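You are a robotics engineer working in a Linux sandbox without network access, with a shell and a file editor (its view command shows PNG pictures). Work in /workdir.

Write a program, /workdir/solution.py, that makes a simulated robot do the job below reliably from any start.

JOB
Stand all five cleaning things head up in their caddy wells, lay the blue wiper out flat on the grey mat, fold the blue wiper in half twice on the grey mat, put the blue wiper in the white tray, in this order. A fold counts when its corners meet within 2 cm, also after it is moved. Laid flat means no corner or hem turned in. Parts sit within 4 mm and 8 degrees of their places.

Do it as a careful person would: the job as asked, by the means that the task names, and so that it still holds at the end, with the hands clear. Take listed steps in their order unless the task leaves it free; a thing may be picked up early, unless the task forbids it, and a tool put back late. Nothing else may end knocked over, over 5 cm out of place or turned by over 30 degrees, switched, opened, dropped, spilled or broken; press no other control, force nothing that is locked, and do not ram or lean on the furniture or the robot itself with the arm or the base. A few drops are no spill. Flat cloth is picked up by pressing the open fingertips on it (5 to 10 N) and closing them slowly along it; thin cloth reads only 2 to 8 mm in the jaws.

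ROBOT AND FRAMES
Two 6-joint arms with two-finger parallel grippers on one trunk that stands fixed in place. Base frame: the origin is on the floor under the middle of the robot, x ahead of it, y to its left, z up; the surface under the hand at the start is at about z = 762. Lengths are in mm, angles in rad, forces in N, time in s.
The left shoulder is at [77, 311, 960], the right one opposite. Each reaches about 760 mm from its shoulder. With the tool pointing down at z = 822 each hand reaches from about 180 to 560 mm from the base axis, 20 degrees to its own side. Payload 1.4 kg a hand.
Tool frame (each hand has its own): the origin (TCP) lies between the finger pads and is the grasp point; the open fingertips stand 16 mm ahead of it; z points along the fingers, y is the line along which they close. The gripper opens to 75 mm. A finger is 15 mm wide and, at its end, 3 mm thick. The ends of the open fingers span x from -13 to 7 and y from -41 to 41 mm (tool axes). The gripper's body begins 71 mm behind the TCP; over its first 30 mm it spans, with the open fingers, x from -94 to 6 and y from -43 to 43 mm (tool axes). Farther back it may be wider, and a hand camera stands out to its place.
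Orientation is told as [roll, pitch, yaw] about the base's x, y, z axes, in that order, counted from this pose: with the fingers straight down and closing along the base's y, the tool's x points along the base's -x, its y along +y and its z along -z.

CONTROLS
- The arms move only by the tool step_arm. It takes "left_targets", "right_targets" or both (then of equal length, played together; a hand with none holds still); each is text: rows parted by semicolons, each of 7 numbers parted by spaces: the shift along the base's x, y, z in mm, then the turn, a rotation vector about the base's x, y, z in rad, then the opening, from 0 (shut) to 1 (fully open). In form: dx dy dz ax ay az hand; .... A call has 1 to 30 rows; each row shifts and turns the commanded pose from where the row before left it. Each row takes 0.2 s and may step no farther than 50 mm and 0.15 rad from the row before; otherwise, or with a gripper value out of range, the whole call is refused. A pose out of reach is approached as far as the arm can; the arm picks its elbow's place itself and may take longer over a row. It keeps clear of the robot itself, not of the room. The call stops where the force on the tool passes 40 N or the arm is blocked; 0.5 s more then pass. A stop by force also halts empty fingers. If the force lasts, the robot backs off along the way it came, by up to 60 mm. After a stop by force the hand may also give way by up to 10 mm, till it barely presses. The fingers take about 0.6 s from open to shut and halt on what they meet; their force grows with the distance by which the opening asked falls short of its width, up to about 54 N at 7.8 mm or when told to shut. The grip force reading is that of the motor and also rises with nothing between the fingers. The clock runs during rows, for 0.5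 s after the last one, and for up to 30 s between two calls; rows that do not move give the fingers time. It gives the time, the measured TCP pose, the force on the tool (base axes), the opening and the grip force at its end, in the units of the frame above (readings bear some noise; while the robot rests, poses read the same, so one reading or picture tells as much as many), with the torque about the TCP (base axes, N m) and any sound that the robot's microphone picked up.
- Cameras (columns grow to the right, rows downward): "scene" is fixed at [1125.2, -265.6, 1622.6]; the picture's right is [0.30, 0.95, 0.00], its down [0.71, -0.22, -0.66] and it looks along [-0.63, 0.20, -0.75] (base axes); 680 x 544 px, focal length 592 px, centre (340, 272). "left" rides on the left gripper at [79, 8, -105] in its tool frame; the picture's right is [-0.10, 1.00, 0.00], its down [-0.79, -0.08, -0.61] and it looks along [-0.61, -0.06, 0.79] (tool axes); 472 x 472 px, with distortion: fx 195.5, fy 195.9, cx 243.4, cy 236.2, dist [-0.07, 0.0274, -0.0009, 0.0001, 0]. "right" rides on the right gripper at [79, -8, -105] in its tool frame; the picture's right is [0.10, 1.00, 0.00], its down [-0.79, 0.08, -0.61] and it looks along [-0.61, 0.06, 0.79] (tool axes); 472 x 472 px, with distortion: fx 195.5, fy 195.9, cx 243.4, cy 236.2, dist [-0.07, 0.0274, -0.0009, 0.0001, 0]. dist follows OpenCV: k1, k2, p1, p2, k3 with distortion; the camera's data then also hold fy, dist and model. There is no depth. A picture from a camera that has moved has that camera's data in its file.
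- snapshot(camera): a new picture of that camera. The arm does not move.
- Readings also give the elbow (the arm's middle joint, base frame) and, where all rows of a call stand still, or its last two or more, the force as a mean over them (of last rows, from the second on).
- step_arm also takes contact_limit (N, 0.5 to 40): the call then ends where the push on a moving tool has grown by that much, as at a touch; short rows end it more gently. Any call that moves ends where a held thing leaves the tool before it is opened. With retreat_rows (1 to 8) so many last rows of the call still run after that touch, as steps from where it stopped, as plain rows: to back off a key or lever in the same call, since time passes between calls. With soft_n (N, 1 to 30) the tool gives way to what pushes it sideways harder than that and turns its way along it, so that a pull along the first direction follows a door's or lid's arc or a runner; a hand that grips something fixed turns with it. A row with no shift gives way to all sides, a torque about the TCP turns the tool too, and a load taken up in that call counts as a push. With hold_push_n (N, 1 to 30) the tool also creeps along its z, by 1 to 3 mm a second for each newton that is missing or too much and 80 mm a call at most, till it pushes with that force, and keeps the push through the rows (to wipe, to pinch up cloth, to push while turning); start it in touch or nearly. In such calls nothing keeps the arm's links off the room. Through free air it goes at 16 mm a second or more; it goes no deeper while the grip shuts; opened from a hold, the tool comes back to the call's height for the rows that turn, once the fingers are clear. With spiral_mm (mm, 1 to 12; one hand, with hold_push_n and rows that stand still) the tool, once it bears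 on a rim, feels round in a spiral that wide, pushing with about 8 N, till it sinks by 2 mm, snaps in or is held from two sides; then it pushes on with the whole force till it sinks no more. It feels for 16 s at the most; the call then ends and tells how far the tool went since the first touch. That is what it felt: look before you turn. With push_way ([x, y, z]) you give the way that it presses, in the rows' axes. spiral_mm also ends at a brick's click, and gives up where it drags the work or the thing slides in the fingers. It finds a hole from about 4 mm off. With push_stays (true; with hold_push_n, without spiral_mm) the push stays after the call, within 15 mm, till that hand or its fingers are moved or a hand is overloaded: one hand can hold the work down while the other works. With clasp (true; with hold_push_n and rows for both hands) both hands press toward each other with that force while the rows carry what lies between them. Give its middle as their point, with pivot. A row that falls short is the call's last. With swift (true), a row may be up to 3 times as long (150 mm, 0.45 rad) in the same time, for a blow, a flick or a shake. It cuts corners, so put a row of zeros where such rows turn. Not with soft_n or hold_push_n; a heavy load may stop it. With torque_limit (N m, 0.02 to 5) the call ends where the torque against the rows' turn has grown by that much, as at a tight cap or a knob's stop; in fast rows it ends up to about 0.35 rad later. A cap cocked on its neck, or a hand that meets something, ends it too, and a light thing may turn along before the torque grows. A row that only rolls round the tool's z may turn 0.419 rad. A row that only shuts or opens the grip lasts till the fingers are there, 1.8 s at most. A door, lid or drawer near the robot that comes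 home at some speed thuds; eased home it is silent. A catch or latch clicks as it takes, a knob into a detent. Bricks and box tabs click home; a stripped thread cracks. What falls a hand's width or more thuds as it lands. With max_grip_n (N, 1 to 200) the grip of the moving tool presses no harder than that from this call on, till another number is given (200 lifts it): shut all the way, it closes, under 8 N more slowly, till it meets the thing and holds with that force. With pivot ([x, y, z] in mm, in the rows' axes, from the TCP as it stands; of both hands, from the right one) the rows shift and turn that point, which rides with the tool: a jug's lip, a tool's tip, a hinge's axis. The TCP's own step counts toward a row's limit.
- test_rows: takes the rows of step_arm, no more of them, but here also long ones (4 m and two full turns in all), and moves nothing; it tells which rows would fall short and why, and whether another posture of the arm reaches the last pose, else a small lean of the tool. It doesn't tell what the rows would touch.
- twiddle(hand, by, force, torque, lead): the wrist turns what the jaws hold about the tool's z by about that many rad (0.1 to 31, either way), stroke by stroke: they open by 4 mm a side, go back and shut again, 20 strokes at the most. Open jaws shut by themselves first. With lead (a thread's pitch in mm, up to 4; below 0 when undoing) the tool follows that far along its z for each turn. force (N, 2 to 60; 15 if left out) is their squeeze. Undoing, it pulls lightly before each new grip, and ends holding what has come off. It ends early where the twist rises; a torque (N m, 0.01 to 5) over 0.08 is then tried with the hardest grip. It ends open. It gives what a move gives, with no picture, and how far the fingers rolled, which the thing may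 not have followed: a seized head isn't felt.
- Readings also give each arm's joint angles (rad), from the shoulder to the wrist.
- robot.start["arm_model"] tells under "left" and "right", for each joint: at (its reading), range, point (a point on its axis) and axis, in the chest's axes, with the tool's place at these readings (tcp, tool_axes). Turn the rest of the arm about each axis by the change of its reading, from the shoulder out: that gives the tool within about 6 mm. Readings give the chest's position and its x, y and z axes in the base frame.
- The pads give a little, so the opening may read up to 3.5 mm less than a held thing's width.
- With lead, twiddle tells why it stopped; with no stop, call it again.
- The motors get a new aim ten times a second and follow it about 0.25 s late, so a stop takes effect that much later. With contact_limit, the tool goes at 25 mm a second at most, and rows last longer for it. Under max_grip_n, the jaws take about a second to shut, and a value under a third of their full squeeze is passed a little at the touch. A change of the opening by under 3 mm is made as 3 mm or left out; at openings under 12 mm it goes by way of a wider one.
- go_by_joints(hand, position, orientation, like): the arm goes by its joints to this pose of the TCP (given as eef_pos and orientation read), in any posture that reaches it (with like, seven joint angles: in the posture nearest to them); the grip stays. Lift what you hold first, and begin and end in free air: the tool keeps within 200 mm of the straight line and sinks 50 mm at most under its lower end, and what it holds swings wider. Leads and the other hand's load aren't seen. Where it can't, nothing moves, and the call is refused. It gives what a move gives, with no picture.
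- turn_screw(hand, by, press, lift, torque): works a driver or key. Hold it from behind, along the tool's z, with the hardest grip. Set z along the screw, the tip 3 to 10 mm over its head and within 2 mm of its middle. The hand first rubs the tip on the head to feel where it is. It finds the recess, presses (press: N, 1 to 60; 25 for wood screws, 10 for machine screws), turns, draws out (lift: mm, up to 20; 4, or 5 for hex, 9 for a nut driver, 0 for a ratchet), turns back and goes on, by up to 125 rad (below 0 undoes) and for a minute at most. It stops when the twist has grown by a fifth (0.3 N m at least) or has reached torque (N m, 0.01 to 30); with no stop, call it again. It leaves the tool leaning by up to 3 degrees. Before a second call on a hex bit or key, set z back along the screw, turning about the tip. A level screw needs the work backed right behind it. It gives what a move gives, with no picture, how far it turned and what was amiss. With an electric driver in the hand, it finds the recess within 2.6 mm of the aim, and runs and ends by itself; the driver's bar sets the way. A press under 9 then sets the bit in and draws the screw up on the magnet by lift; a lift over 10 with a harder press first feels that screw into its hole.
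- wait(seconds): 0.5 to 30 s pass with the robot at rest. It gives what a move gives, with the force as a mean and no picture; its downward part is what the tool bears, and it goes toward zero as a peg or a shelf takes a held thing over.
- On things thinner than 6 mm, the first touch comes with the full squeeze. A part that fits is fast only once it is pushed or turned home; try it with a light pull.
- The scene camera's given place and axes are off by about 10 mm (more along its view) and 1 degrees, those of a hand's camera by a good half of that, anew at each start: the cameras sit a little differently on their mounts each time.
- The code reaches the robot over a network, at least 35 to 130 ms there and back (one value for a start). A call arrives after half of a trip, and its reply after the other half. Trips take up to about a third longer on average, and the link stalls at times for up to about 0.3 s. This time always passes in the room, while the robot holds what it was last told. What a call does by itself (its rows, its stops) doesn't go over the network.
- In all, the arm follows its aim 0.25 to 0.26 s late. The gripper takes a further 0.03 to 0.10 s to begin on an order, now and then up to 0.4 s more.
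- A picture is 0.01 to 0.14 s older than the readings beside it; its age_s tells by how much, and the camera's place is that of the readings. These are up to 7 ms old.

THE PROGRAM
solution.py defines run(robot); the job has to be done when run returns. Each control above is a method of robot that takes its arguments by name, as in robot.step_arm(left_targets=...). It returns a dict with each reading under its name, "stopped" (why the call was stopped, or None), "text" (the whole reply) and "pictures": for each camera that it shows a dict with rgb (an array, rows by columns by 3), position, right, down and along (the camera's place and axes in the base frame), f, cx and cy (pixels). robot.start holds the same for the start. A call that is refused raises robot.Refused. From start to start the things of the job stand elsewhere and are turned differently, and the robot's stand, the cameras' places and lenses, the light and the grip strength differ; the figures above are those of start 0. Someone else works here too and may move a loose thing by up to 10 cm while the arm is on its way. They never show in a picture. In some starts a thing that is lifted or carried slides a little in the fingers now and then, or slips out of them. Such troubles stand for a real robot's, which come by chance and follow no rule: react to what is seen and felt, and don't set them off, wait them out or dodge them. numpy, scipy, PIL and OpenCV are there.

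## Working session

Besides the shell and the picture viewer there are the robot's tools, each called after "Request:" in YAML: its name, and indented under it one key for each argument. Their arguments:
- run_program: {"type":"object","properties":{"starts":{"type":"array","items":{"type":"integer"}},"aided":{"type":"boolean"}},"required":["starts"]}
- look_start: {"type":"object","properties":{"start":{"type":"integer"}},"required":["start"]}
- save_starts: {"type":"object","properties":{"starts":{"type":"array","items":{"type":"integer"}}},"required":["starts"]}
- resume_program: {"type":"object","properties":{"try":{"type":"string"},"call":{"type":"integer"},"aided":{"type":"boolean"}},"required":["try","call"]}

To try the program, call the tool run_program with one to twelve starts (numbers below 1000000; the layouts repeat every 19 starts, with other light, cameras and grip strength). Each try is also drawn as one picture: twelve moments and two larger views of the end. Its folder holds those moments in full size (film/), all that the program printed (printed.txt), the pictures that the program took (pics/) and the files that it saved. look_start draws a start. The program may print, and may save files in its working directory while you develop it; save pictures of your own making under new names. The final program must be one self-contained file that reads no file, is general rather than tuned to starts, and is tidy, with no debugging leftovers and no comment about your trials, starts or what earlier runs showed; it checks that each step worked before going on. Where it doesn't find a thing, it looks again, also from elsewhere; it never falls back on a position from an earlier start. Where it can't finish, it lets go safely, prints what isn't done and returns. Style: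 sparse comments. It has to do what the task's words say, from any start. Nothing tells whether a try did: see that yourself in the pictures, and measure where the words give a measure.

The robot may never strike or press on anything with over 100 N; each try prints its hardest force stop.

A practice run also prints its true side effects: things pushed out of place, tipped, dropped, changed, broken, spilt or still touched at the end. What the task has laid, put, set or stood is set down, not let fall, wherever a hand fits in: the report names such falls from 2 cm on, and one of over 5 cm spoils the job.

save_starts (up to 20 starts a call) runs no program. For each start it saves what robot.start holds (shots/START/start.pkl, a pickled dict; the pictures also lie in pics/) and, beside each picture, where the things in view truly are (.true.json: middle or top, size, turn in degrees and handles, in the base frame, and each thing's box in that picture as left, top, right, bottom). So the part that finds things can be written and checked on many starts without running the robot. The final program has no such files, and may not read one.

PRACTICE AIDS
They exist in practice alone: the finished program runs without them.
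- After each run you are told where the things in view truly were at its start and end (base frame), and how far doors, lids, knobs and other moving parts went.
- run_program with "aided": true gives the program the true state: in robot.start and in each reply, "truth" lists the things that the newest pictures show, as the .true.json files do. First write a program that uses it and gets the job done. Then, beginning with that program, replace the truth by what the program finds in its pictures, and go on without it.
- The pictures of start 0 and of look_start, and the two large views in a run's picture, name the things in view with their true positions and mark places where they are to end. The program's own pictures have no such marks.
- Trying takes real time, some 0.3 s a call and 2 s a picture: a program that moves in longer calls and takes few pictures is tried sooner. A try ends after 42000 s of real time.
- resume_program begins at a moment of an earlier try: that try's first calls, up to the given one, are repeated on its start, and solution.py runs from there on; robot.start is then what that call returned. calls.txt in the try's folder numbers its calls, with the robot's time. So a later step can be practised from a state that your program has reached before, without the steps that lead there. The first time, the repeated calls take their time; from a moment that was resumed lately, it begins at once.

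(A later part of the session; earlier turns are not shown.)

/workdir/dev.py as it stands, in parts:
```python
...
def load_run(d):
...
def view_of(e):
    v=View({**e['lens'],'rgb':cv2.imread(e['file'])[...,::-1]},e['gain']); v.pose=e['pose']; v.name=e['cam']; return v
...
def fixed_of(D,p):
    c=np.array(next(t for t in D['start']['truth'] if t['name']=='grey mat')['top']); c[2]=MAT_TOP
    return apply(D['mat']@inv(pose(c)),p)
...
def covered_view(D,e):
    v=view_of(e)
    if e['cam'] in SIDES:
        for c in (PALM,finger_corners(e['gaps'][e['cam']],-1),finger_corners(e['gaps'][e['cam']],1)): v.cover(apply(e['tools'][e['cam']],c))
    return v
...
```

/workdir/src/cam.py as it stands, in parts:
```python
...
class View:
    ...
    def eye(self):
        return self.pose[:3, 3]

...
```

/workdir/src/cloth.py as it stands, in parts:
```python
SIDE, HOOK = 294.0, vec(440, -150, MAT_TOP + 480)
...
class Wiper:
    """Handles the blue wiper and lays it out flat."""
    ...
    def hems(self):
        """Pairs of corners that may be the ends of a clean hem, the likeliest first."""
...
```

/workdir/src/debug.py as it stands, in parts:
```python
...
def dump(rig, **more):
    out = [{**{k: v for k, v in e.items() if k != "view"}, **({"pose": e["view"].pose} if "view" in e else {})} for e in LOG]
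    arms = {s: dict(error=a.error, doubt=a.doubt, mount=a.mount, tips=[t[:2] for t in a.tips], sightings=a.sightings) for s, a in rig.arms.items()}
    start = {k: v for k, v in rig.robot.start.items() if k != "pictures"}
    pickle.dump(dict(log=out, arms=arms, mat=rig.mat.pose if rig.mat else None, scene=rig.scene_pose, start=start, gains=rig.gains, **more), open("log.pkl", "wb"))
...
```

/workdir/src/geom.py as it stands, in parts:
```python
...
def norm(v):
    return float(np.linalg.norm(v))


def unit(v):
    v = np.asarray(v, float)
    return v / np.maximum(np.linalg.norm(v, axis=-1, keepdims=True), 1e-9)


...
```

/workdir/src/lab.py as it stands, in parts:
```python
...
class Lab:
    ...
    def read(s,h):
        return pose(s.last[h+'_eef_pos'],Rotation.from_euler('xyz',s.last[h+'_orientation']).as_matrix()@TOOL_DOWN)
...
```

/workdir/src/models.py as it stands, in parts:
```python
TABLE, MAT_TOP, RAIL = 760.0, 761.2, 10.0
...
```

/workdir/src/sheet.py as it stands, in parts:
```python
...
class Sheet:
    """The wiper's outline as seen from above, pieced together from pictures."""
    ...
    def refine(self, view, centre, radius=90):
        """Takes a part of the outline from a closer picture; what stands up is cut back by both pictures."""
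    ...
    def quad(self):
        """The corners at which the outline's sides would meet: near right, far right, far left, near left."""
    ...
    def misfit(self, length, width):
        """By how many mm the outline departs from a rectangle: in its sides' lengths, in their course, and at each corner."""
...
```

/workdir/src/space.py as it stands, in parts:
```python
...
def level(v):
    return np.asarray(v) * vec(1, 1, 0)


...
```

View /workdir/v/a.png

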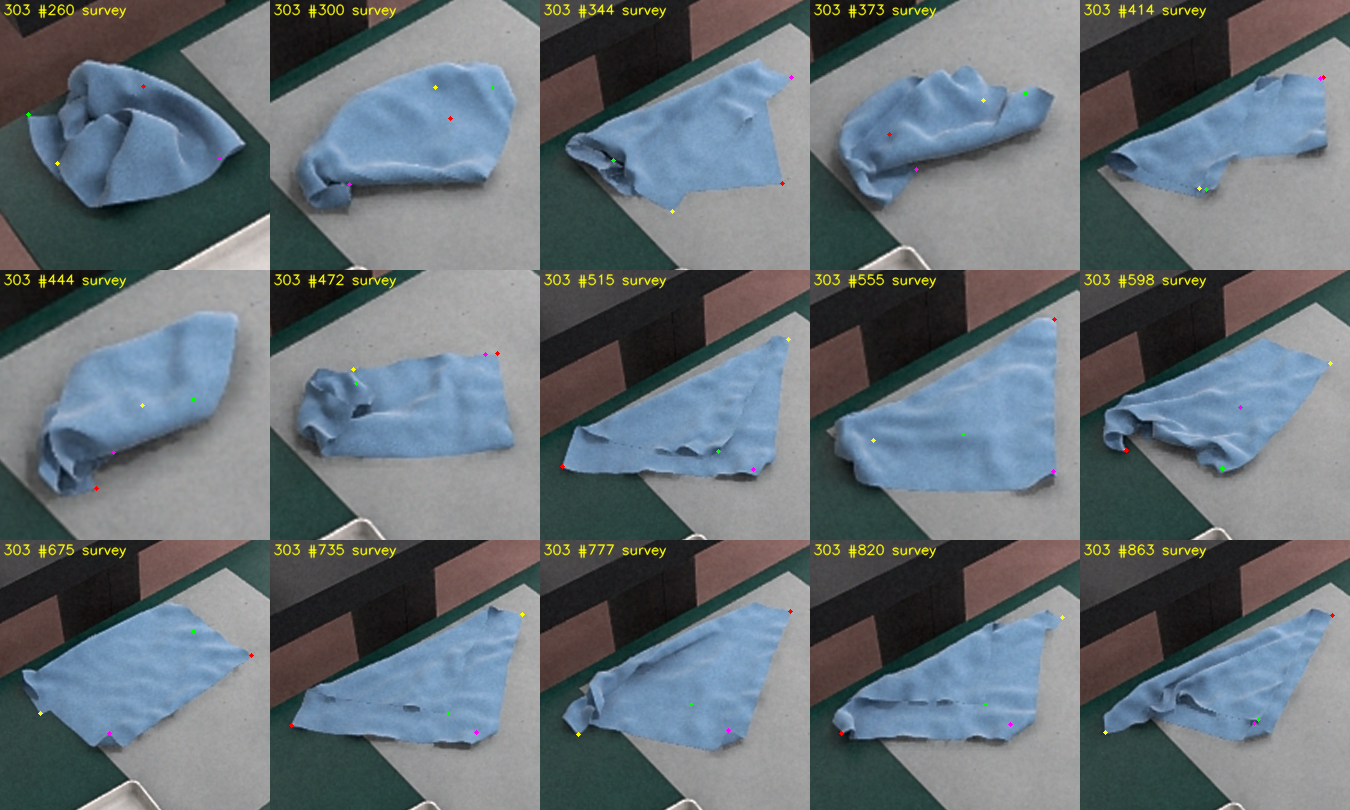

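```bash
cd /workdir && cat > t_38.py <<'E'
# signed corner measures against the truth; hem costs against the truth
exec(open('dev.py').read())
import re
R=[];H=[]
def signed(S):
    q=S.quad(); out=[]
    for c in q:
        d=S.ring-c; d=d[np.linalg.norm(d,axis=1)<60]; out.append(-(d@unit(c-S.middle)).max() if len(d) else 60)
    return np.array(out)
for d in sorted(sum([glob.glob('runs/%s_*'%r) for r in sys.argv[1:]],[])):
    D=load_run(d); L=D['log']; txt=open(d+'/dbg.txt').read()
    own=lambda e:next((fixed_of(D,np.array(t['own_corners'])) for t in e['truth'] or [] if t['name']=='blue wiper'),None)
    for k,e in enumerate(L):
        if e['tag']!='survey' or e['cam']!='scene' or own(e) is None: continue
        c=own(e)
        if [x['tag'] for x in L[k+1:k+5]]==['examine']*4:
            S=Sheet(view_of(e)); q=S.quad(); a=signed(S); ua=S.misfit(SIDE,SIDE)[2]
            try:
                for x,p in zip(L[k+1:k+5],sorted(q,key=lambda p:-p[0])): S.refine(covered_view(D,x),p,130)
            except Trouble: continue
            b=signed(S); q=S.quad(); size,_,ub=S.misfit(SIDE,SIDE)
            for i in range(4):
                t=c[np.linalg.norm(c-q[i],axis=1).argmin()]; R.append((d[5:],e['n'],i,size,a[i],b[i],ua[i],ub[i],t[2]-MAT_TOP,norm(t-q[i]),(t-q[i])@unit(S.middle-q[i]),level(view_of(e).eye-q[i])@unit(q[i]-S.middle)/(view_of(e).eye[2]-MAT_TOP)))
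        elif '#%d] NOTE hems'%e['n'] in txt:
            cp=glob.glob(d+'/cp_%04d_spread.pkl'%e['n'])
            if not cp: continue
            w=Wiper.__new__(Wiper); w.sheet=Sheet(view_of(e)); w.way=0; w.doubled=pickle.load(open(cp[0],'rb'))['more']['doubled']; h=w.hems()
            if h: dd=np.linalg.norm((np.array(h[0][1:])[:,None]-c)[...,:2],axis=2); H.append((round(h[0][0],1),d[5:],e['n'],w.doubled,dd.argmin(1).tolist(),dd.min(1).round().tolist()))
pickle.dump((R,H),open('/tmp/r38.pkl','wb'))
for h in sorted(H):
    if 2<h[0]<4.6: print(*h)
E
time python3 t_38.py 138 139 142 143 144
```

```text
2.1 138_start174 408 True [2, 0] [8.0, 1.0]
2.1 139_start180 248 True [3, 2] [3.0, 1.0]
2.1 142_start192 374 True [2, 1] [7.0, 17.0]
2.1 144_start317 234 True [2, 1] [12.0, 0.0]
2.2 139_start181 534 True [2, 0] [8.0, 3.0]
2.3 138_start171 301 True [0, 1] [2.0, 3.0]
2.3 138_start173 581 True [2, 3] [11.0, 1.0]
2.3 139_start186 489 True [1, 0] [8.0, 5.0]
2.4 139_start183 841 True [2, 0] [1.0, 4.0]
2.6 138_start170 611 True [1, 0] [14.0, 4.0]
2.6 139_start181 673 True [1, 2] [11.0, 6.0]
2.7 138_start173 621 True [0, 1] [2.0, 17.0]
2.7 139_start184 268 True [3, 2] [6.0, 2.0]
2.7 144_start303 515 True [3, 2] [12.0, 11.0]
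2.7 144_start303 555 True [3, 0] [14.0, 7.0]
2.7 144_start303 675 True [3, 0] [23.0, 3.0]
2.8 138_start173 704 True [2, 1] [2.0, 24.0]
2.8 144_start303 777 True [3, 0] [24.0, 4.0]
2.8 144_start303 863 True [1, 0] [24.0, 2.0]
3.0 138_start173 431 True [0, 1] [7.0, 59.0]
3.0 139_start178 976 True [3, 0] [16.0, 1.0]
3.1 142_start192 304 True [2, 1] [19.0, 7.0]
3.1 144_start303 598 True [1, 2] [11.0, 2.0]
3.2 139_start181 462 True [2, 1] [5.0, 15.0]
3.2 144_start303 735 True [3, 2] [30.0, 3.0]
3.2 144_start308 463 True [3, 0] [6.0, 2.0]
3.3 139_start177 277 True [3, 1] [18.0, 1.0]
3.3 139_start181 233 True [2, 1] [2.0, 36.0]
3.3 144_start308 650 True [2, 3] [3.0, 16.0]
3.4 138_start164 416 True [0, 1] [24.0, 0.0]
3.5 144_start300 539 True [0, 3] [16.0, 4.0]
3.7 139_start181 632 True [2, 0] [6.0, 32.0]
3.8 139_start181 373 True [2, 1] [1.0, 11.0]
3.8 144_start315 506 True [0, 1] [2.0, 28.0]
3.9 144_start303 344 True [2, 3] [1.0, 2.0]
4.0 139_start184 311 True [2, 3] [1.0, 2.0]
4.2 138_start168 721 True [0, 1] [3.0, 48.0]
4.3 138_start169 487 True [2, 1] [1.0, 35.0]
4.5 139_start183 575 True [1, 0] [27.0, 2.0]
4.5 142_start190 806 True [2, 3] [97.0, 7.0]
real	1m38.977s
user	1m31.885s
sys	0m5.165s
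```

```bash
cd /workdir && ls src && wc -l src/*.py && cat src/sheet.py
```

```text
arm.py
cam.py
cloth.py
debug.py
exp_b.py
exp_t.py
exp_v.py
exp_z.py
find.py
folds.py
geom.py
kin.py
lab.py
main.py
models.py
plan.py
rig.py
shape.py
sheet.py
space.py
stow.py
   148 src/arm.py
   116 src/cam.py
   658 src/cloth.py
   106 src/debug.py
    35 src/exp_b.py
    20 src/exp_t.py
     6 src/exp_v.py
    17 src/exp_z.py
   114 src/find.py
   252 src/folds.py
    81 src/geom.py
    86 src/kin.py
    32 src/lab.py
    54 src/main.py
    38 src/models.py
   151 src/plan.py
   297 src/rig.py
   176 src/shape.py
    99 src/sheet.py
    61 src/space.py
   321 src/stow.py
  2868 total
def crossing(first, second):
    """Where two level lines, each a point and a direction, meet."""
    (p, u), (q, v) = first, second
    sine = np.cross(u, v)[2]
    return p + u * np.cross(q - p, v)[2] / (sine if abs(sine) > 1e-3 else 1e-3)


def line_through(points):
    ux, uy, x, y = cv2.fitLine(np.float32(points[:, :2]), cv2.DIST_HUBER, 2.0, 0.01, 0.01).ravel()
    return vec(x, y, MAT_TOP), vec(ux, uy, 0)


Corner = namedtuple("Corner", "index point inward angle")


class Sheet:
    """The wiper's outline as seen from above, pieced together from pictures."""

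    CELL = 2.0
    GRID = np.stack(np.meshgrid(np.arange(140, 900, CELL), np.arange(-720, 520, CELL), [MAT_TOP], indexing="ij"), -1)[:, :, 0]

    def __init__(self, view, solids=(), z=MAT_TOP):
        self.z = z
        self.blue, self.shown = view.evidence(self.GRID + (z + 1.5 - MAT_TOP) * Z, "wiper")
        self.clear(np.any([solid.gap(self.GRID + 5 * Z) < 5 for solid in solids], 0))

    def clear(self, cells):
        self.blue[cells], self.shown[cells] = 0, True
        self.trace()

    def refine(self, view, centre, radius=90):
        """Takes a part of the outline from a closer picture; what stands up is cut back by both pictures."""
        near = np.linalg.norm((self.GRID - centre)[..., :2], axis=-1) < radius
        blue, shown = view.evidence(self.GRID[near] + (self.z + 1.5 - MAT_TOP) * Z, "wiper")
        if shown[self.blue[near] > 0.5].any() and blue[shown & (self.blue[near] > 0.5)].mean() < 0.4:
            raise Trouble("the blue wiper isn't where it was seen")
        most = ndimage.maximum_filter(np.where(self.shown, self.blue, 1), 9)[near]
        self.blue[near] = np.where(shown, np.minimum(blue, most), self.blue[near])
        self.shown[near] |= shown
        self.trace()

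    def trace(self):
        mask = cv2.morphologyEx(np.uint8(self.blue > 0.55), cv2.MORPH_OPEN, np.ones((2, 2), np.uint8), anchor=(0, 0))
        mask = np.roll(mask, (1, 1), (0, 1))
        contour = max(cv2.findContours(mask, cv2.RETR_EXTERNAL, cv2.CHAIN_APPROX_NONE)[0], key=cv2.contourArea, default=None)
        if contour is None or cv2.contourArea(contour) * self.CELL ** 2 < 4000:
            raise Trouble("the blue wiper isn't in sight")
        ring = ndimage.gaussian_filter1d(self.GRID[contour[:, 0, 1], contour[:, 0, 0]], 1.0, axis=0, mode="wrap")
        twice = np.cross(ring, np.roll(ring, -1, 0))[:, 2].sum()
        ring = np.concatenate([ring, ring[:1]])[::1 if twice > 0 else -1]
        run = np.r_[0, np.cumsum(np.linalg.norm(np.diff(ring, axis=0), axis=1))]
        self.ring = np.stack([np.interp(np.arange(0, run[-1], self.CELL), run, ring[:, k]) for k in range(3)], 1)
        self.area = abs(twice) / 2 + run[-1] * self.CELL / 2
        self.box = np.c_[cv2.boxPoints(cv2.minAreaRect(np.float32(self.ring[:, :2]))), np.full(4, MAT_TOP)]
        self.middle = self.box.mean(0)
        self.corners = self.find_corners()

    def stretch(self, first, last):
        return self.ring[np.arange(first, first + (last - first) % len(self.ring) + 1) % len(self.ring)]

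    def find_corners(self):
        before, after = (unit(np.roll(self.ring, k, 0) - self.ring) for k in (12, -12))
        angles = np.arctan2(np.cross(after, before)[:, 2], (after * before).sum(1)) % (2 * np.pi)
        corners = []
        for k in np.flatnonzero((angles == ndimage.minimum_filter1d(angles, 21, mode="wrap")) & (angles < 2.5)):
            point = crossing(line_through(self.stretch(k - 14, k - 3)), line_through(self.stretch(k + 3, k + 14)))
            corners.append(Corner(k, point if norm(point - self.ring[k]) < 7 else self.ring[k], unit(before[k] + after[k]), angles[k]))
        return corners

    def corner_near(self, point):
        return min(self.corners, key=lambda corner: norm(corner.point - point) + 15 * corner.angle)

    def edge_point(self, point, out):
        """The outermost place of the outline on a line through the point."""
        aside = np.abs(np.cross(self.ring - point, out)[:, 2])
        reach = ((self.ring - point) @ out)[aside < max(6, aside.min() + 1)]
        return point + out * np.median(reach[reach > reach.max() - 8])

    def quad(self):
        """The corners at which the outline's sides would meet: near right, far right, far left, near left."""
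        corners = self.box[np.argsort([bearing(corner - self.middle) for corner in self.box])]
        for reach in (40, 20):
            lines = []
            for a, b in zip(corners, np.roll(corners, -1, 0)):
                along, across = (self.ring - a) @ (b - a) / norm(b - a) ** 2, np.cross(self.ring - a, unit(b - a))[:, 2]
                side = self.ring[(np.abs(along - 0.5) < 0.42) & (np.abs(across) < reach)]
                lines.append(line_through(side) if len(side) > 20 else (a, unit(b - a)))
            corners = np.array([crossing(lines[k - 1], lines[k]) for k in range(4)])
        return corners

    def misfit(self, length, width):
        """By how many mm the outline departs from a rectangle: in its sides' lengths, in their course, and at each corner."""
        corners = self.quad()
        ends = np.roll(corners, -1, 0)
        sides = np.linalg.norm(ends - corners, axis=1)
        size = min(np.abs(sides - np.tile(pair, 2)).max() for pair in ((length, width), (width, length)))
        gaps = np.linalg.norm(self.ring[:, None] - corners, axis=2)
        strays = np.abs([np.cross(self.ring - a, unit(b - a))[:, 2] for a, b in zip(corners, ends)]).min(0)
        return float(size), float(strays[gaps.min(1) > 30].max()), gaps.min(0)
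```

```bash
cd /workdir && cat src/cloth.py
```

```text
SIDE, HOOK = 294.0, vec(440, -150, MAT_TOP + 480)
PATIENCE = 4200.0
# The fingertips close along `out`; with a share of 1 only the finger on that side travels.
Pinch = namedtuple("Pinch", "point out width share force tilt", defaults=(0.0, 8.5, 0.0))


def upright(yaw):
    return tool_pose((0, 0, 0), yaw)


def yaw_of(T):
    return bearing(level(T[:3, 1])) - np.pi / 2


def easiest(arm, point, width=0, force=3):
    """The pinch that asks the least of the wrist."""
    return Pinch(point, np.cross(Z, unit(level(point - arm.chain.base))), width, 0.0, force)


class Wiper:
    """Handles the blue wiper and lays it out flat."""

    def __init__(self, rig):
        self.rig, self.left, self.right = rig, rig.left, rig.right
        self.mat = rig.mat.pose[:3, 3]
        self.sideways = dict.fromkeys((self.right, self.left), -np.pi / 2)
        self.sheet, self.holds, self.doubled, self.layered, self.way = None, {}, False, False, 0
        self.random, self.doubt, self.snags, self.curl = np.random.default_rng(0), 0, 0, 0

    def survey(self, z=MAT_TOP):
        self.rig.park()
        STATE["tag"] = "survey"  #DBG
        return self.glance(z)

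    def glance(self, z):
        self.sheet = Sheet(self.rig.look("scene"), [body for name, body in self.rig.solids.items() if name != "tray"], z)
        report(self)  #DBG
        return self.sheet

    def stances(self, arm, pinch, facing, spare=8):
        """Ways for this hand to make the pinch, best first: cost and the poses above, at and after it."""
        found = []
        yaws = bearing(pinch.out) + vec(-1, 1) * np.pi / 2
        for yaw in yaws if facing is None else yaws[np.cos(yaws - facing) > 0]:
            for lean in (0, 0.1, -0.1, 0.2, -0.2, 0.3, -0.3, 0.4, -0.4, 0.5, 0.6, 0.7):
                T = at_tip(pinch.point, rot(pinch.tilt * np.cross(Z, pinch.out)) @ tool_pose((0, 0, 0), yaw, lean, yaw)[:3, :3])
                poses = np.array([shifted(T, 65 * Z), T, shifted(T, -pinch.out * pinch.share * pinch.width / 2)])
                if (arm.reaches(poses, spare / 100).all() and arm.reaches(push := arm.pushing(T, -pinch.force * Z), (spare - 8) / 300)
                        and room(arm.balls(poses, pinch.width), self.rig.solids.values()).min() > spare and told_room(arm, [push]) > 14 + spare):
                    found.append((abs(lean) + 0.1 * abs(arm.joints_for(T)[5]), poses))
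        return sorted(found, key=lambda stance: stance[0])

    def choose(self, pinches, yaws=None, spare=8):
        options = [[(cost, arm, poses) for cost, poses in self.stances(arm, pinch, (yaws or {}).get(arm), spare)] for arm, pinch in pinches.items()]
        holding = [arm.balls([arm.aim]) for arm in self.holds if arm not in pinches]
        for choice in sorted(itertools.product(*options), key=lambda choice: sum(option[0] for option in choice)):
            balls = [arm.balls(poses, 45) for _, arm, poses in choice] + holding
            if len(balls) == 1 or apart(*balls).min() > 2 * spare:
                return {arm: poses for _, arm, poses in choice}
        return None

    def make_way(self, arm, goal, berth):
        other = self.rig.other(arm)
        if apart(arm.balls([goal], 75), other.balls([other.aim])).min() < berth:
            self.rig.park(other)

    def approach(self, aim, arms, yaws):
        """Brings the hands over the places that aim(sheet) names, and corrects these by a look from there."""
        rig, wanted = self.rig, lambda: {arm: pinch for arm, pinch in aim(self.sheet).items() if arm in arms}
        for arm in rig.arms.values():
            if arm not in arms and arm not in self.holds:
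                rig.park(arm)
        pinches = wanted()
        poses = self.choose(pinches, yaws) or self.choose(pinches, yaws, 3)
        for _ in range(3):
            if not poses:
                raise Trouble("the hands can't get at the blue wiper")
            if len(poses) > 1:
                self.make_way(self.right, poses[self.right][0], 15)
            for arm, pinch in pinches.items():
                rig.travel(arm, poses[arm][0], pinch.width / 75)
            STATE["tag"] = "hover"  #DBG
            for arm, pinch in pinches.items():
                self.sheet.refine(rig.learn(arm), pinch.point)
            planned, pinches = pinches, wanted()
            log("refined", [pinches[arm].point - planned[arm].point for arm in pinches])  #DBG
            yaws = {arm: yaw_of(poses[arm][1]) for arm in poses}
            poses = self.choose(pinches, yaws) or self.choose(pinches, yaws, 3)
            if poses and all(norm(pinches[arm].point - planned[arm].point) < 25 for arm in pinches):
                return pinches, poses
        raise Trouble("the blue wiper isn't where it was seen")

    def bedded(self, pinch, attempt):
        """The pinch, tilted so that both fingers bear where the mat's edge runs between them, and varied with each attempt."""
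        inner, outer = (int(self.on_mat([pinch.point + way * pinch.width / 2 * pinch.out])) for way in (-1, 1))
        tilt = (inner - outer) * (0.035 + 0.03 * attempt) or (0, 0.04, -0.04)[attempt]
        return pinch._replace(width=max(pinch.width, 34 + 8 * attempt), force=pinch.force + attempt, tilt=tilt)

    def take(self, aim, yaws=None):
        arms = list(aim(self.sheet))
        for attempt in range(3):
            self.pinch(*self.approach(lambda sheet: {arm: self.bedded(pinch, attempt) for arm, pinch in aim(sheet).items()}, arms, yaws))
            arms = [arm for arm in arms if arm.gap < 0.5]
            if not arms:
                return
            for arm in arms:
                log("NOTE MISSED", arm.side, attempt, self.holds[arm][0].tilt)  #DBG
                del self.holds[arm]
        raise Trouble("the fingers don't get hold of the blue wiper")

    def lower(self, goals, height=12):
        """Comes down to just over the poses; gives how far each hand has to aim aside to get there."""
        above = {arm: shifted(goal, height * Z) for arm, goal in goals.items()}
        self.rig.move(above, 20)
        self.rig.settle(above, 2.0, 2)
        return {arm: level(tip_of(arm.aim) - tip_of(above[arm])) for arm in goals}

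    def pinch(self, pinches, poses):
        """Presses the fingertips on the cloth and closes them along it, so that it rises between them."""
        rig, lags = self.rig, self.lower({arm: poses[arm][1] for arm in poses})
        # Rows without any shift would wait for the fingers.
        pushes = {arm: [shifted(arm.pushing(T, -pinch.force * Z), lags[arm] - k % 2 * 0.2 * Z)
                        for k, T in enumerate([poses[arm][1], *between(*poses[arm][1:], 7)])] for arm, pinch in pinches.items()}
        rig.move({arm: [shifted(poses[arm][1], lags[arm]), pushes[arm][0]] for arm in poses}, 8)
        STATE["tag"] = "pressed"; [log("pressed", arm.side, arm.tip - pinches[arm].point, arm.force) for arm in poses]  #DBG
        for rows in (7, 4, 2):
            closing = {arm: np.linspace(arm.opening, 0, rows + 1)[1:] for arm in poses}
            if rig.play({arm: path[-rows:] for arm, path in pushes.items()}, closing):
                break
        self.holds.update({arm: (pinches[arm], poses[arm][2]) for arm in poses})
        rig.grip({arm: 0.0 for arm in poses}, 3 if any(arm.opening for arm in poses) else 1)
        rig.move({arm: shifted(poses[arm][2], 25 * Z) for arm in poses}, 12)
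        STATE["tag"] = "lifted"; [(self.rig.look(arm.side), log("lifted", arm.side, "GAP", arm.gap)) for arm in poses]  #DBG

    def check_holds(self):
        if any(arm.gap < 0.5 for arm in self.holds):
            raise Trouble("the fingers don't hold the blue wiper")

    def route(self, goals, speed=20, about=None, starts=None):
        return {arm: leaned(arm, path, about) for arm, path in self.rig.plan(goals, speed, starts).items()}

    def carry(self, goals, speed=20, about=None):
        rig, paths = self.rig, self.route(goals, speed, about)
        if not rig.allows(paths, -4):
            raise Trouble("there is no room to carry the blue wiper")
        for _ in range(5):
            finished = rig.play(paths)
            self.check_holds()
            misses = np.max([np.linalg.norm(tip_of(path) - tip_of(arm.aim), axis=1) for arm, path in paths.items()], 0)
            if finished or not rig.reply["stopped"] and misses[-1] < 22:
                return
            if max(norm(arm.force) for arm in paths) > 25:
                break
            # Rows that the robot can't reach are left out.
            done = min(misses.argmin() + (0 if rig.reply["stopped"] else 2), len(misses) - 1)
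            paths = {arm: path[done:] for arm, path in paths.items()}
        raise Trouble("the arms were stopped with the blue wiper")

    def first_allowed(self, options, about, margin):
        """The first of these lists of poses that the arms can follow."""
        for goals in options:
            starts = {arm: poses[0] for arm, poses in goals.items()}
            routes = (self.route(goals, speed, about, starts) for speed in (45, 18))
            if all(self.rig.allows(paths, margin) and min(itertools.starmap(told_room, paths.items())) > margin + 14 for paths in routes):
                return goals
        raise Trouble("there is no room to lay the blue wiper down")

    def unpinch(self):
        """Opens the fingers along the surface, which draws the pleat between them flat again."""
        rig, paths, openings = self.rig, {}, {}
        for arm in self.holds:
            pinch, taken = self.holds[arm]
            out = unit(level(arm.aim[:3, :3] @ taken[:3, :3].T @ pinch.out))
            down = shifted(arm.aim, (pinch.point[2] - tip_of(arm.aim)[2]) * Z)
            pushes = [arm.pushing(shifted(down, out * pinch.share * pinch.width * k / 16), -4 * Z) for k in (0, 0, *range(9))]
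            paths[arm] = leaned(arm, [down, *pushes], Y, 0)
            openings[arm] = np.r_[0, 0, 0, np.linspace(0, pinch.width / 75, 9)]
        if not rig.play(paths, openings) and max(arm.gap for arm in paths) < 15:
            rig.play(paths, openings)
        STATE["tag"] = "opened"; [rig.look(arm.side) for arm in paths]  #DBG
        self.withdraw(*paths)

    def withdraw(self, *arms):
        openings = {arm: np.maximum(arm.opening, (0, 0, 0.3, 0.6)) for arm in arms}
        self.rig.play({arm: leaned(arm, between(arm.aim, shifted(arm.aim, 60 * Z), 4)) for arm in arms}, openings)
        for arm in arms:
            del self.holds[arm]

    def trail_out(self, arm):
        """Lays the hanging wiper down at full length, which leaves its lowest corner bare."""
        def path(ahead, first, last):
            spots = ((0, first, np.clip(arm.tip[2] - MAT_TOP, 250, 350)), (0, first + 10, 240), (-20, last - 50, 45), (-30, last, 12))
            return {arm: [arm.aim] + [at_tip(self.place(x + ahead, y * arm.sign) + z * Z, upright(0)) for x, y, z in spots]}

        options = itertools.starmap(path, itertools.product((0, 50), (-120, -80, -30, 30), (150, 110, 60)))
        self.carry(self.first_allowed(options, None, -3), 18)

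    def let_go(self):
        """Clears one hand away and leaves the wiper to the other, which lays it down over the mat."""
        rig = self.rig
        first, last = sorted(rig.arms.values(), key=lambda arm: (arm in self.holds, arm.gap > 0.5, -arm.sign))
        for arm in (first, last):
            if arm in self.holds:
                with suppress(Trouble):
                    if arm is last and arm.gap > 0.5 and arm.tip[2] > MAT_TOP + 40:
                        self.trail_out(arm)
                rig.grip({arm: 0.5}, 3)
                del self.holds[arm]
                with suppress(Trouble):
                    rig.play(self.route({arm: shifted(arm.aim, vec(0, 30 * arm.sign, 50))}, 15))
            with suppress(Trouble):
                rig.park(arm)

    def tighten(self, expected, about):
        """Moves the hands apart until the cloth between them is taut; gives their distance."""
        for _ in range(14):
            way = unit(level(self.left.tip - self.right.tip))
            self.carry({arm: shifted(arm.aim, way * arm.sign * 8) for arm in self.holds}, about=about)
            span = norm(self.left.tip - self.right.tip)
            if norm(tip_of(self.left.aim) - tip_of(self.right.aim)) - span > (14 if span > expected else 26):
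                break
        log("span %.0f" % span, self.left.force, self.right.force)  #DBG
        return span

    def along_edge(self, sheet, corner, turn):
        """A pinch on the edge, a little way counter-clockwise from a corner; a narrow, light one takes the top layer alone."""
        along = unit(sheet.ring[(corner.index + 45) % len(sheet.ring)] - corner.point)
        inward = np.cross(Z, along)
        point = sheet.edge_point(corner.point + 75 * along, -inward) + (16 + 18 * abs(turn)) * inward
        return Pinch(point, rot(turn * Z) @ -along, *((34, 0.0, 6.5) if self.layered else (54,)))

    def anywhere(self, arm):
        """A pinch on the part of the wiper that is nearest to this arm."""
        spots = sorted(0.6 * self.sheet.ring[::15] + 0.4 * self.sheet.middle, key=lambda spot: norm(spot - arm.chain.base))
        for spot in spots:
            pinch = easiest(arm, spot, 40, 7)
            if self.choose({arm: pinch}):
                return {arm: pinch}
        raise Trouble(f"the {arm.side} hand can't get at the blue wiper")

    def hang_up(self):
        """Lifts the wiper high with the right hand, by its edge, so that no corner is crushed."""
        arm, side = self.right, Y + self.layered * X
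        tips = sorted(self.sheet.corners, key=lambda corner: 25 * corner.angle - corner.point @ side + self.random.normal(0, self.doubt))
        # The broad sides of the fingers face away from the heap, or they would clamp its folds.
        facing = lambda pinch: {arm: bearing(np.cross(Z, pinch.out))}

        def handy(sheet, point, leeway):
            pinch = lambda turn: self.along_edge(sheet, sheet.corner_near(point), turn)
            able = lambda turn: all(self.choose({arm: pinch(turn + more)}, facing(pinch(turn))) for more in {-leeway, leeway})
            return next(map(pinch, filter(able, (0, -0.2, 0.2, -0.4, 0.4, -0.6, -0.8))), None)

        tip, first = next(((tip, pinch) for tip in tips if (pinch := handy(self.sheet, tip.point, 0.12))), (None, None))
        judge(self, "drag", tip.point if tip else self.sheet.middle)  #DBG
        if tip and self.snags % 4 < 3:
            self.take(lambda sheet: {arm: handy(sheet, tip.point, 0) or first}, facing(first))
        else:
            nearest = self.anywhere(arm)
            self.take(lambda sheet: nearest)
        halfway = at_tip((arm.tip + HOOK) / 2 + 80 * Z, upright(wrap(yaw_of(arm.aim)) / 2))
        self.carry({arm: [shifted(arm.aim, 100 * Z), halfway, at_tip(HOOK, upright(-0.5))]}, 30)

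    def hanging(self, view, centre):
        """The hanging wiper's picture, cast on an upright plane through this point; and that plane's level axis."""
        across = unit(np.cross(centre - view.eye, Z))
< truncated lines 266-410 >
...earer_first(pinch.point))
        return next(((arm, stances[0][1]) for pinch, arm in options if (stances := self.stances(arm, pinch, None))), (None, None))

    def iron(self, corner, out, blunt):
        """Pins the cloth with one finger, sweeps a turned-up corner outward with the other and presses it down."""
        reach = np.clip(2 * blunt + 15, 52, 81)
        rig, width, tilt = self.rig, min(75, reach - 6), 0.15
        pinch = Pinch(corner - (reach - width / 2 - 9) * out, out, width, 1 + 18 / width, 4, -tilt)
        arm, poses = self.stance(pinch)
        if not arm:
            return
        _, end, begin = poses
        rig.park(rig.other(arm))
        rig.travel(arm, leaned(arm, shifted(begin, 65 * Z))[0], 0.0)
        STATE["tag"] = "hover"; rig.look(arm.side)  #DBG
        lag = self.lower({arm: begin}, 25)[arm]
        swept = shifted(end, width / 2 * tilt * Z)
        flat = at_tip(tip_of(end), rot((tilt + 0.03) * np.cross(Z, out)) @ end[:3, :3])
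        pushes = [arm.pushing(T, -pinch.force * Z) for T in [begin, begin, *between(begin, swept, 8), *between(swept, flat, 3), flat, flat]]
        path = np.array([shifted(T, lag) for T in [*between(shifted(begin, 25 * Z), begin, 3), *pushes]])
        rig.play({arm: leaned(arm, path, Y, 0.02)}, {arm: np.r_[[0] * 4, np.linspace(0, 1, 9), [1] * 5] * width / 75})
        STATE["tag"] = "opened"; rig.look(arm.side); log("ironed", arm.tip - tip_of(flat), arm.force)  #DBG
        rig.play(self.route({arm: shifted(arm.aim, 65 * Z)}, 15))

    def uncurl(self, corner, out):
        """Clamps a curled corner and turns it over the wiper and back, which bends the curl out of it."""
        rig, pinch = self.rig, Pinch(corner - 5 * out, out, 44, 1.0, 2.5)
        arm, poses = self.stance(pinch)
        log("NOTE uncurl", corner.round(), arm and arm.side)  #DBG
        if not arm:
            return
        over = lambda *spots: {arm: [at_tip(corner - inward * out + z * Z, poses[2][:3, :3]) for inward, z in spots]}
        rig.park(rig.other(arm))
        turn = self.first_allowed([over((27, 25), (65, 52), (115, 52), (150, 25), (160, 5), (160, 5), (160, 5), (150, 25), (115, 52), (70, 52), (45, 32))], Y, 3)
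        rig.travel(arm, poses[0], pinch.width / 75)
        STATE["tag"] = "hover"; rig.look(arm.side)  #DBG
        self.pinch({arm: pinch}, {arm: poses})
        if arm.gap > 0.5:
            self.carry(turn, 14, Y)
        rig.play(self.route(over((45, 32), (40, 31), (-15, 25)), 12, Y), {arm: 0.4})
        STATE["tag"] = "opened"; rig.look(arm.side)  #DBG
        self.withdraw(arm)

    def press(self, poses):
        """Sets shut fingers lightly down on the wiper."""
        for arm in poses:
            self.rig.travel(arm, poses[arm][0], 0.0)
        downs = {arm: poses[arm][1] for arm in poses}
        lags = self.lower(downs)
        self.rig.move({arm: [shifted(T, lags[arm]), shifted(arm.pushing(T, -3 * Z), lags[arm])] for arm, T in downs.items()}, 8)

    def smooth(self, done):
        """Strokes two corners apart that lie too near each other, which draws a ripple out; gives their numbers."""
        rig, corners = self.rig, self.sheet.quad()
        spots = corners + 50 * unit(self.sheet.middle - corners)
        lacks = [(SIDE * np.sqrt(2 - (i - j) % 2) - norm(corners[i] - corners[j]), i, j)
                 for i, j in itertools.permutations(range(4), 2) if i // 2 <= j // 2 and {i, j} not in done]
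        for lack, i, j in sorted(lacks, reverse=True):
            if lack > 15 and (poses := self.choose({self.right: easiest(self.right, spots[i]), self.left: easiest(self.left, spots[j])})):
                stroke = min(lack / 2 + 18, 32) * unit(spots[j] - spots[i])
                with suppress(Trouble):
                    downs = {arm: poses[arm][1] for arm in poses}
                    paths = self.route({arm: shifted(T, arm.sign * stroke) for arm, T in downs.items()}, 5, starts=downs)
                    if rig.clearance(paths, 0).min() > 5:
                        rig.park()
                        self.press(poses)
                        STATE["tag"] = "smooth"; before = {arm: arm.tip for arm in poses}  #DBG
                        rig.play({arm: [arm.pushing(T, -4 * Z) for T in path] for arm, path in paths.items()})
                        log("NOTE smooth", i, j, round(lack), [round((arm.tip - before[arm]) @ unit(stroke)) for arm in poses], *[arm.force for arm in poses])  #DBG
                        rig.play(self.route({arm: shifted(arm.pose, 50 * Z) for arm in poses}, 12))
                        return {i, j}
        return None

    def flaws(self, fussy):
        """How far the spread wiper is from flat in size and along its hems; how blunt the corners are, which curl and which are turned in."""
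        sheet = self.sheet
        corners = lambda: (sheet.misfit(SIDE, SIDE)[2], [sheet.corner_near(corner).angle for corner in sheet.quad()])
        from_afar = corners()
        self.examine(sheet.quad())
        blunt, angles = np.stack([from_afar, corners()], 1)
        size, stray, _ = sheet.misfit(SIDE, SIDE)
        log("NOTE flaws", round(size), round(stray), *blunt.round(), angles.sum(0), "true", miss_of(self))  #DBG
        # A corner that stands up looks blunter from its own side than from across the wiper.
        near = np.array([True, False, False, True])
        standing = np.where(near, 2 * blunt[1] - blunt[0], 2 * blunt[0] - blunt[1] - 5.5)
        turned = (angles.sum(0) > 4.1) & (blunt.min(0) > 7) | (blunt.min(0) > 13) | near & (standing > 30) | fussy & (blunt.sum(0) > 17)
        self.curl = np.sign(standing[3] - standing[0]) * (standing[near].max() > 9)
        return size, stray, blunt.max(0), turned | (standing > 7.5) | (blunt.sum(0) > 15.5), turned

    def across(self, sheet, share):
        """Pinches on the left and right hems, this share of the way from the near corners to the far ones."""
        corners, pinches = sheet.quad(), {}
        for arm, near, far in ((self.right, *corners[:2]), (self.left, *corners[:1:-1])):
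            along = unit(far - near)
            out = arm.sign * np.cross(Z, along)
            point = sheet.edge_point(near + share * (far - near), out) - 20 * out
            pinches[arm] = Pinch(point, heading(max(bearing(along), bearing(point - arm.chain.base) - 0.45)), 42)
        return pinches

    def abreast(self, yaws, spots, span, leans=(0, 0, 0)):
        """Poses with the hands to the left and right of these spots, tilted ahead as they near the level z = 0."""
        def held(arm, spot):
            tilt, lean = np.interp(spot[2], (30, 120), (0.7, 0)), np.interp(spot[2], (8, 40), (leans[arm.sign], leans[0]))
            return at_tip(spot + arm.sign * span / 2 * Y, rot(-tilt * Y) @ tool_pose((0, 0, 0), yaws[arm], lean, -arm.sign * np.pi / 2)[:3, :3])

        return {arm: [held(arm, spot) for spot in spots] for arm in yaws}

    def lay_doubled(self, yaws, drop, ends=None):
        """Draws the hanging wiper taut and lays it down toward the robot, doubled along the line between the hands."""
        def lay(leans, drag, end, aside):
            steps = ((drop + drag, drop + 7), (drop + drag - 80, drop - 21), (drag - 35, 40), (drag - 70, 20), (0, 8))
            spots = np.array([vec(back, 0, z) for back, z in steps])
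            if slanting:
                # A corner hangs beyond each hand: the left one is trailed out sideways, the right one is kept off the mat.
                spots += [(0, 20, 0), (0, 20, 0), (0, 20, 25), (0, -5, 15), (0, -40, 3)]
            spots[0, 1] += aside
            paths = self.abreast(yaws, spots, span, leans)
            paths[self.right] = [shifted(T, slanting * z * Z) for T, z in zip(paths[self.right], (0, 0, 25, 40, 52))]
            return {arm: end @ [*path, shifted(path[-1], vec(0, 45 * arm.sign, 7))] for arm, path in paths.items()}

        def hangs_free(drag, end, aside):
            edge = apply(end, np.array([(drop + drag - back, aside + np.sign(aside) * (SIDE / 2 - back), 20) for back in (0, 30)]))
            return not aside or min(solid.gap(edge).min() for solid in self.rig.solids.values()) > 3

        slanting = yaws is not self.sideways
        about = None if slanting else X
        span = self.tighten(SIDE - 42, about) + 5
        STATE["tag"] = "hang"; self.rig.look("scene")  #DBG
        if ends is None:
            x, y = max(self.mat[0] - 170, 315), min(self.place()[1], self.mat[1] - np.clip(self.mat[1] / 2, -12, 42))
            ends = [pose((x + dx, y + dy, MAT_TOP)) for dx in (0, 15, 30, 50) for dy in (0, 15, -10, 30, -30, 55, -55)]
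        # A curled near corner would be tucked under, unless the hem comes down moving away from that side.
        asides = [self.curl * aside for aside in (80, 60, 40) if self.curl and not slanting] + [0]
        ways = ((drag, end, aside) for aside in asides for drag in (110, 95, 80, 60) for end in ends)
        # How far both hands lean inward in the air, where it makes the layers billow, and the left and the right one at the end.
        leanings = [(0, 0, 0)] if slanting else [(0, 0, 0.3), (0.1, 0.3, 0.3)]
        paths = self.first_allowed((lay(leans, *way) for way in ways if hangs_free(*way) for leans in leanings), about, 4)
        log("NOTE brush", self.curl, (tip_of(paths[self.right][0]) - tip_of(paths[self.right][4])).round(), -paths[self.left][0][1, 2].round(1))  #DBG
        self.carry({arm: path[:-1] for arm, path in paths.items()}, 18, about)
        STATE["tag"] = "down"; self.rig.look("scene")  #DBG

    def slip_off(self, *arms):
        """Draws the fingers sideways off the crease."""
        left = unit(level(self.left.tip - self.right.tip))
        paths = self.route({arm: [arm.aim, shifted(arm.aim, 45 * arm.sign * left + 7 * Z)] for arm in arms}, 8)
        self.rig.play(paths, {arm: max(0.2, arm.opening) for arm in arms})
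        self.withdraw(*arms)
        self.doubled, self.way = not self.holds, 0

    def lift_ridge(self, share):
        self.take(lambda sheet: self.across(sheet, share), self.sideways)
        x, y, _ = (self.left.tip + self.right.tip) / 2
        middle = vec(x, min(y, 45), MAT_TOP + share * SIDE + 10)
        self.carry(self.abreast(self.sideways, [middle], norm(self.left.tip - self.right.tip)), about=X)

    def lay_slanting(self):
        """Doubles the wiper along a line beside its diagonal, which leaves one whole hem bare."""
        left, right = self.left, self.right
        yaws = {right: -1.2, left: -np.pi / 2}
        self.hang_up()
        self.offer()
        self.carry(self.abreast(yaws, [vec(440, self.mat[1] / 2 - 20, MAT_TOP + 290)], norm(left.tip - right.tip) - 20))
        self.lay_doubled(yaws, 243)
        self.rig.grip({right: 0.5}, 4)
        self.slip_off(right, left)

    def lay_square(self, limit):
        """Lays the wiper out by its best hem, if there is one that the hands can get at."""
        log("NOTE hems", [round(float(h[0]), 1) for h in self.hems()[:3]])  #DBG
        yaws = {self.right: 0.0, self.left: 0.0}
        for cost, first, second in self.hems():
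            if cost < limit and self.choose(self.at_hem(self.sheet, first, second), yaws):
                judge(self, "hem", first, second)  #DBG
                self.take(lambda sheet: self.at_hem(sheet, first, second), yaws)
                self.doubled, self.way = False, np.sign(second[1] - first[1])
                self.lay(self.way, yaws)
                self.unpinch()
                return True
        return False

    def tidy(self, fussy):
        """Strokes out ripples and flattens curled corners; tells whether the wiper then lies flat, and whether a corner stays turned in."""
        stroked, rounds = [], 0
        while True:
            size, stray, blunt, curled, turned = self.flaws(fussy)
            if len(stroked) < 3 and blunt.max() < 27 and (pair := self.smooth(stroked)):
                stroked.append(pair)
            elif curled.any() and size < 24 and rounds < 2:
                for corner, depth in zip(self.sheet.quad()[curled], blunt[curled]):
                    try:
                        if not rounds:
                            self.iron(corner, unit(corner - self.sheet.middle), depth)
                        elif depth < 18:
                            self.uncurl(corner, unit(corner - self.sheet.middle))
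                    except Trouble as trouble:  #DBG
                        log("TROUBLE cure", trouble, why())  #DBG
                        """  #DBG
                    except Trouble:
                        """  #DBG
                        self.let_go()
                rounds += 1
            else:
                return size < 18 and stray < 9 and not turned.any() and self.on_mat(), turned.any() and size < 24 and stray < 30
            self.survey()

    def turn_over(self, share):
        """Brings the underside up, so that what was tucked under can be ironed."""
        self.lift_ridge(share)
        self.lay_doubled(self.sideways, share * SIDE - 15)
        self.slip_off(self.right, self.left)
        self.survey()
        corners = self.sheet.quad()
        self.examine(corners[1:3])
        for k, blunt in zip((1, 2), self.sheet.misfit(SIDE, share * SIDE)[2][1:3]):
            log("NOTE turned", k, round(blunt))  #DBG
            if blunt > 9:
                out = unit(unit(corners[k] - corners[k - 1]) + unit(corners[k] - corners[k + 1]))
                self.iron(corners[k], out, blunt)
        self.survey()
        self.lay_square(6)

    def spread(self):
        lays = flawed = self.doubt = self.snags = 0
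        for left in range(40, -1, -1):
            late()  #DBG
            try:
                sheet = self.survey()
                checkpoint(self.rig, "spread", doubled=self.doubled, layered=self.layered, stage=0)  #DBG
                flat, turned = self.tidy(not flawed) if max(sheet.misfit(SIDE, SIDE)[:2]) < 40 else (False, False)
                if flat:
                    return
                if not left or self.rig.reply["t"] > PATIENCE:
                    break
                lays, flawed = lays + 1, flawed or turned
                shares = [share for share in (0.69, 0.64, 0.57) if turned and self.choose(self.across(self.sheet, share), self.sideways)]
                if lays < 6 and shares:
                    self.turn_over(shares[0])
                elif lays > 4 or sheet.area < (0.4 if self.doubled else 0.75) * SIDE ** 2 or not self.lay_square(2.6):
                    lays = 0
                    self.lay_slanting()
                self.snags = 0
            except Trouble as trouble:
                print(f"Setback: {trouble}.")
                log("TROUBLE", trouble, why())  #DBG
                self.doubled &= not self.holds
                self.let_go()
                lays, self.snags = lays + 2 * bool(lays), self.snags + 1
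            self.doubt = 40 * (1 + self.snags // 2)
        raise Trouble("the blue wiper could not be laid flat")
```

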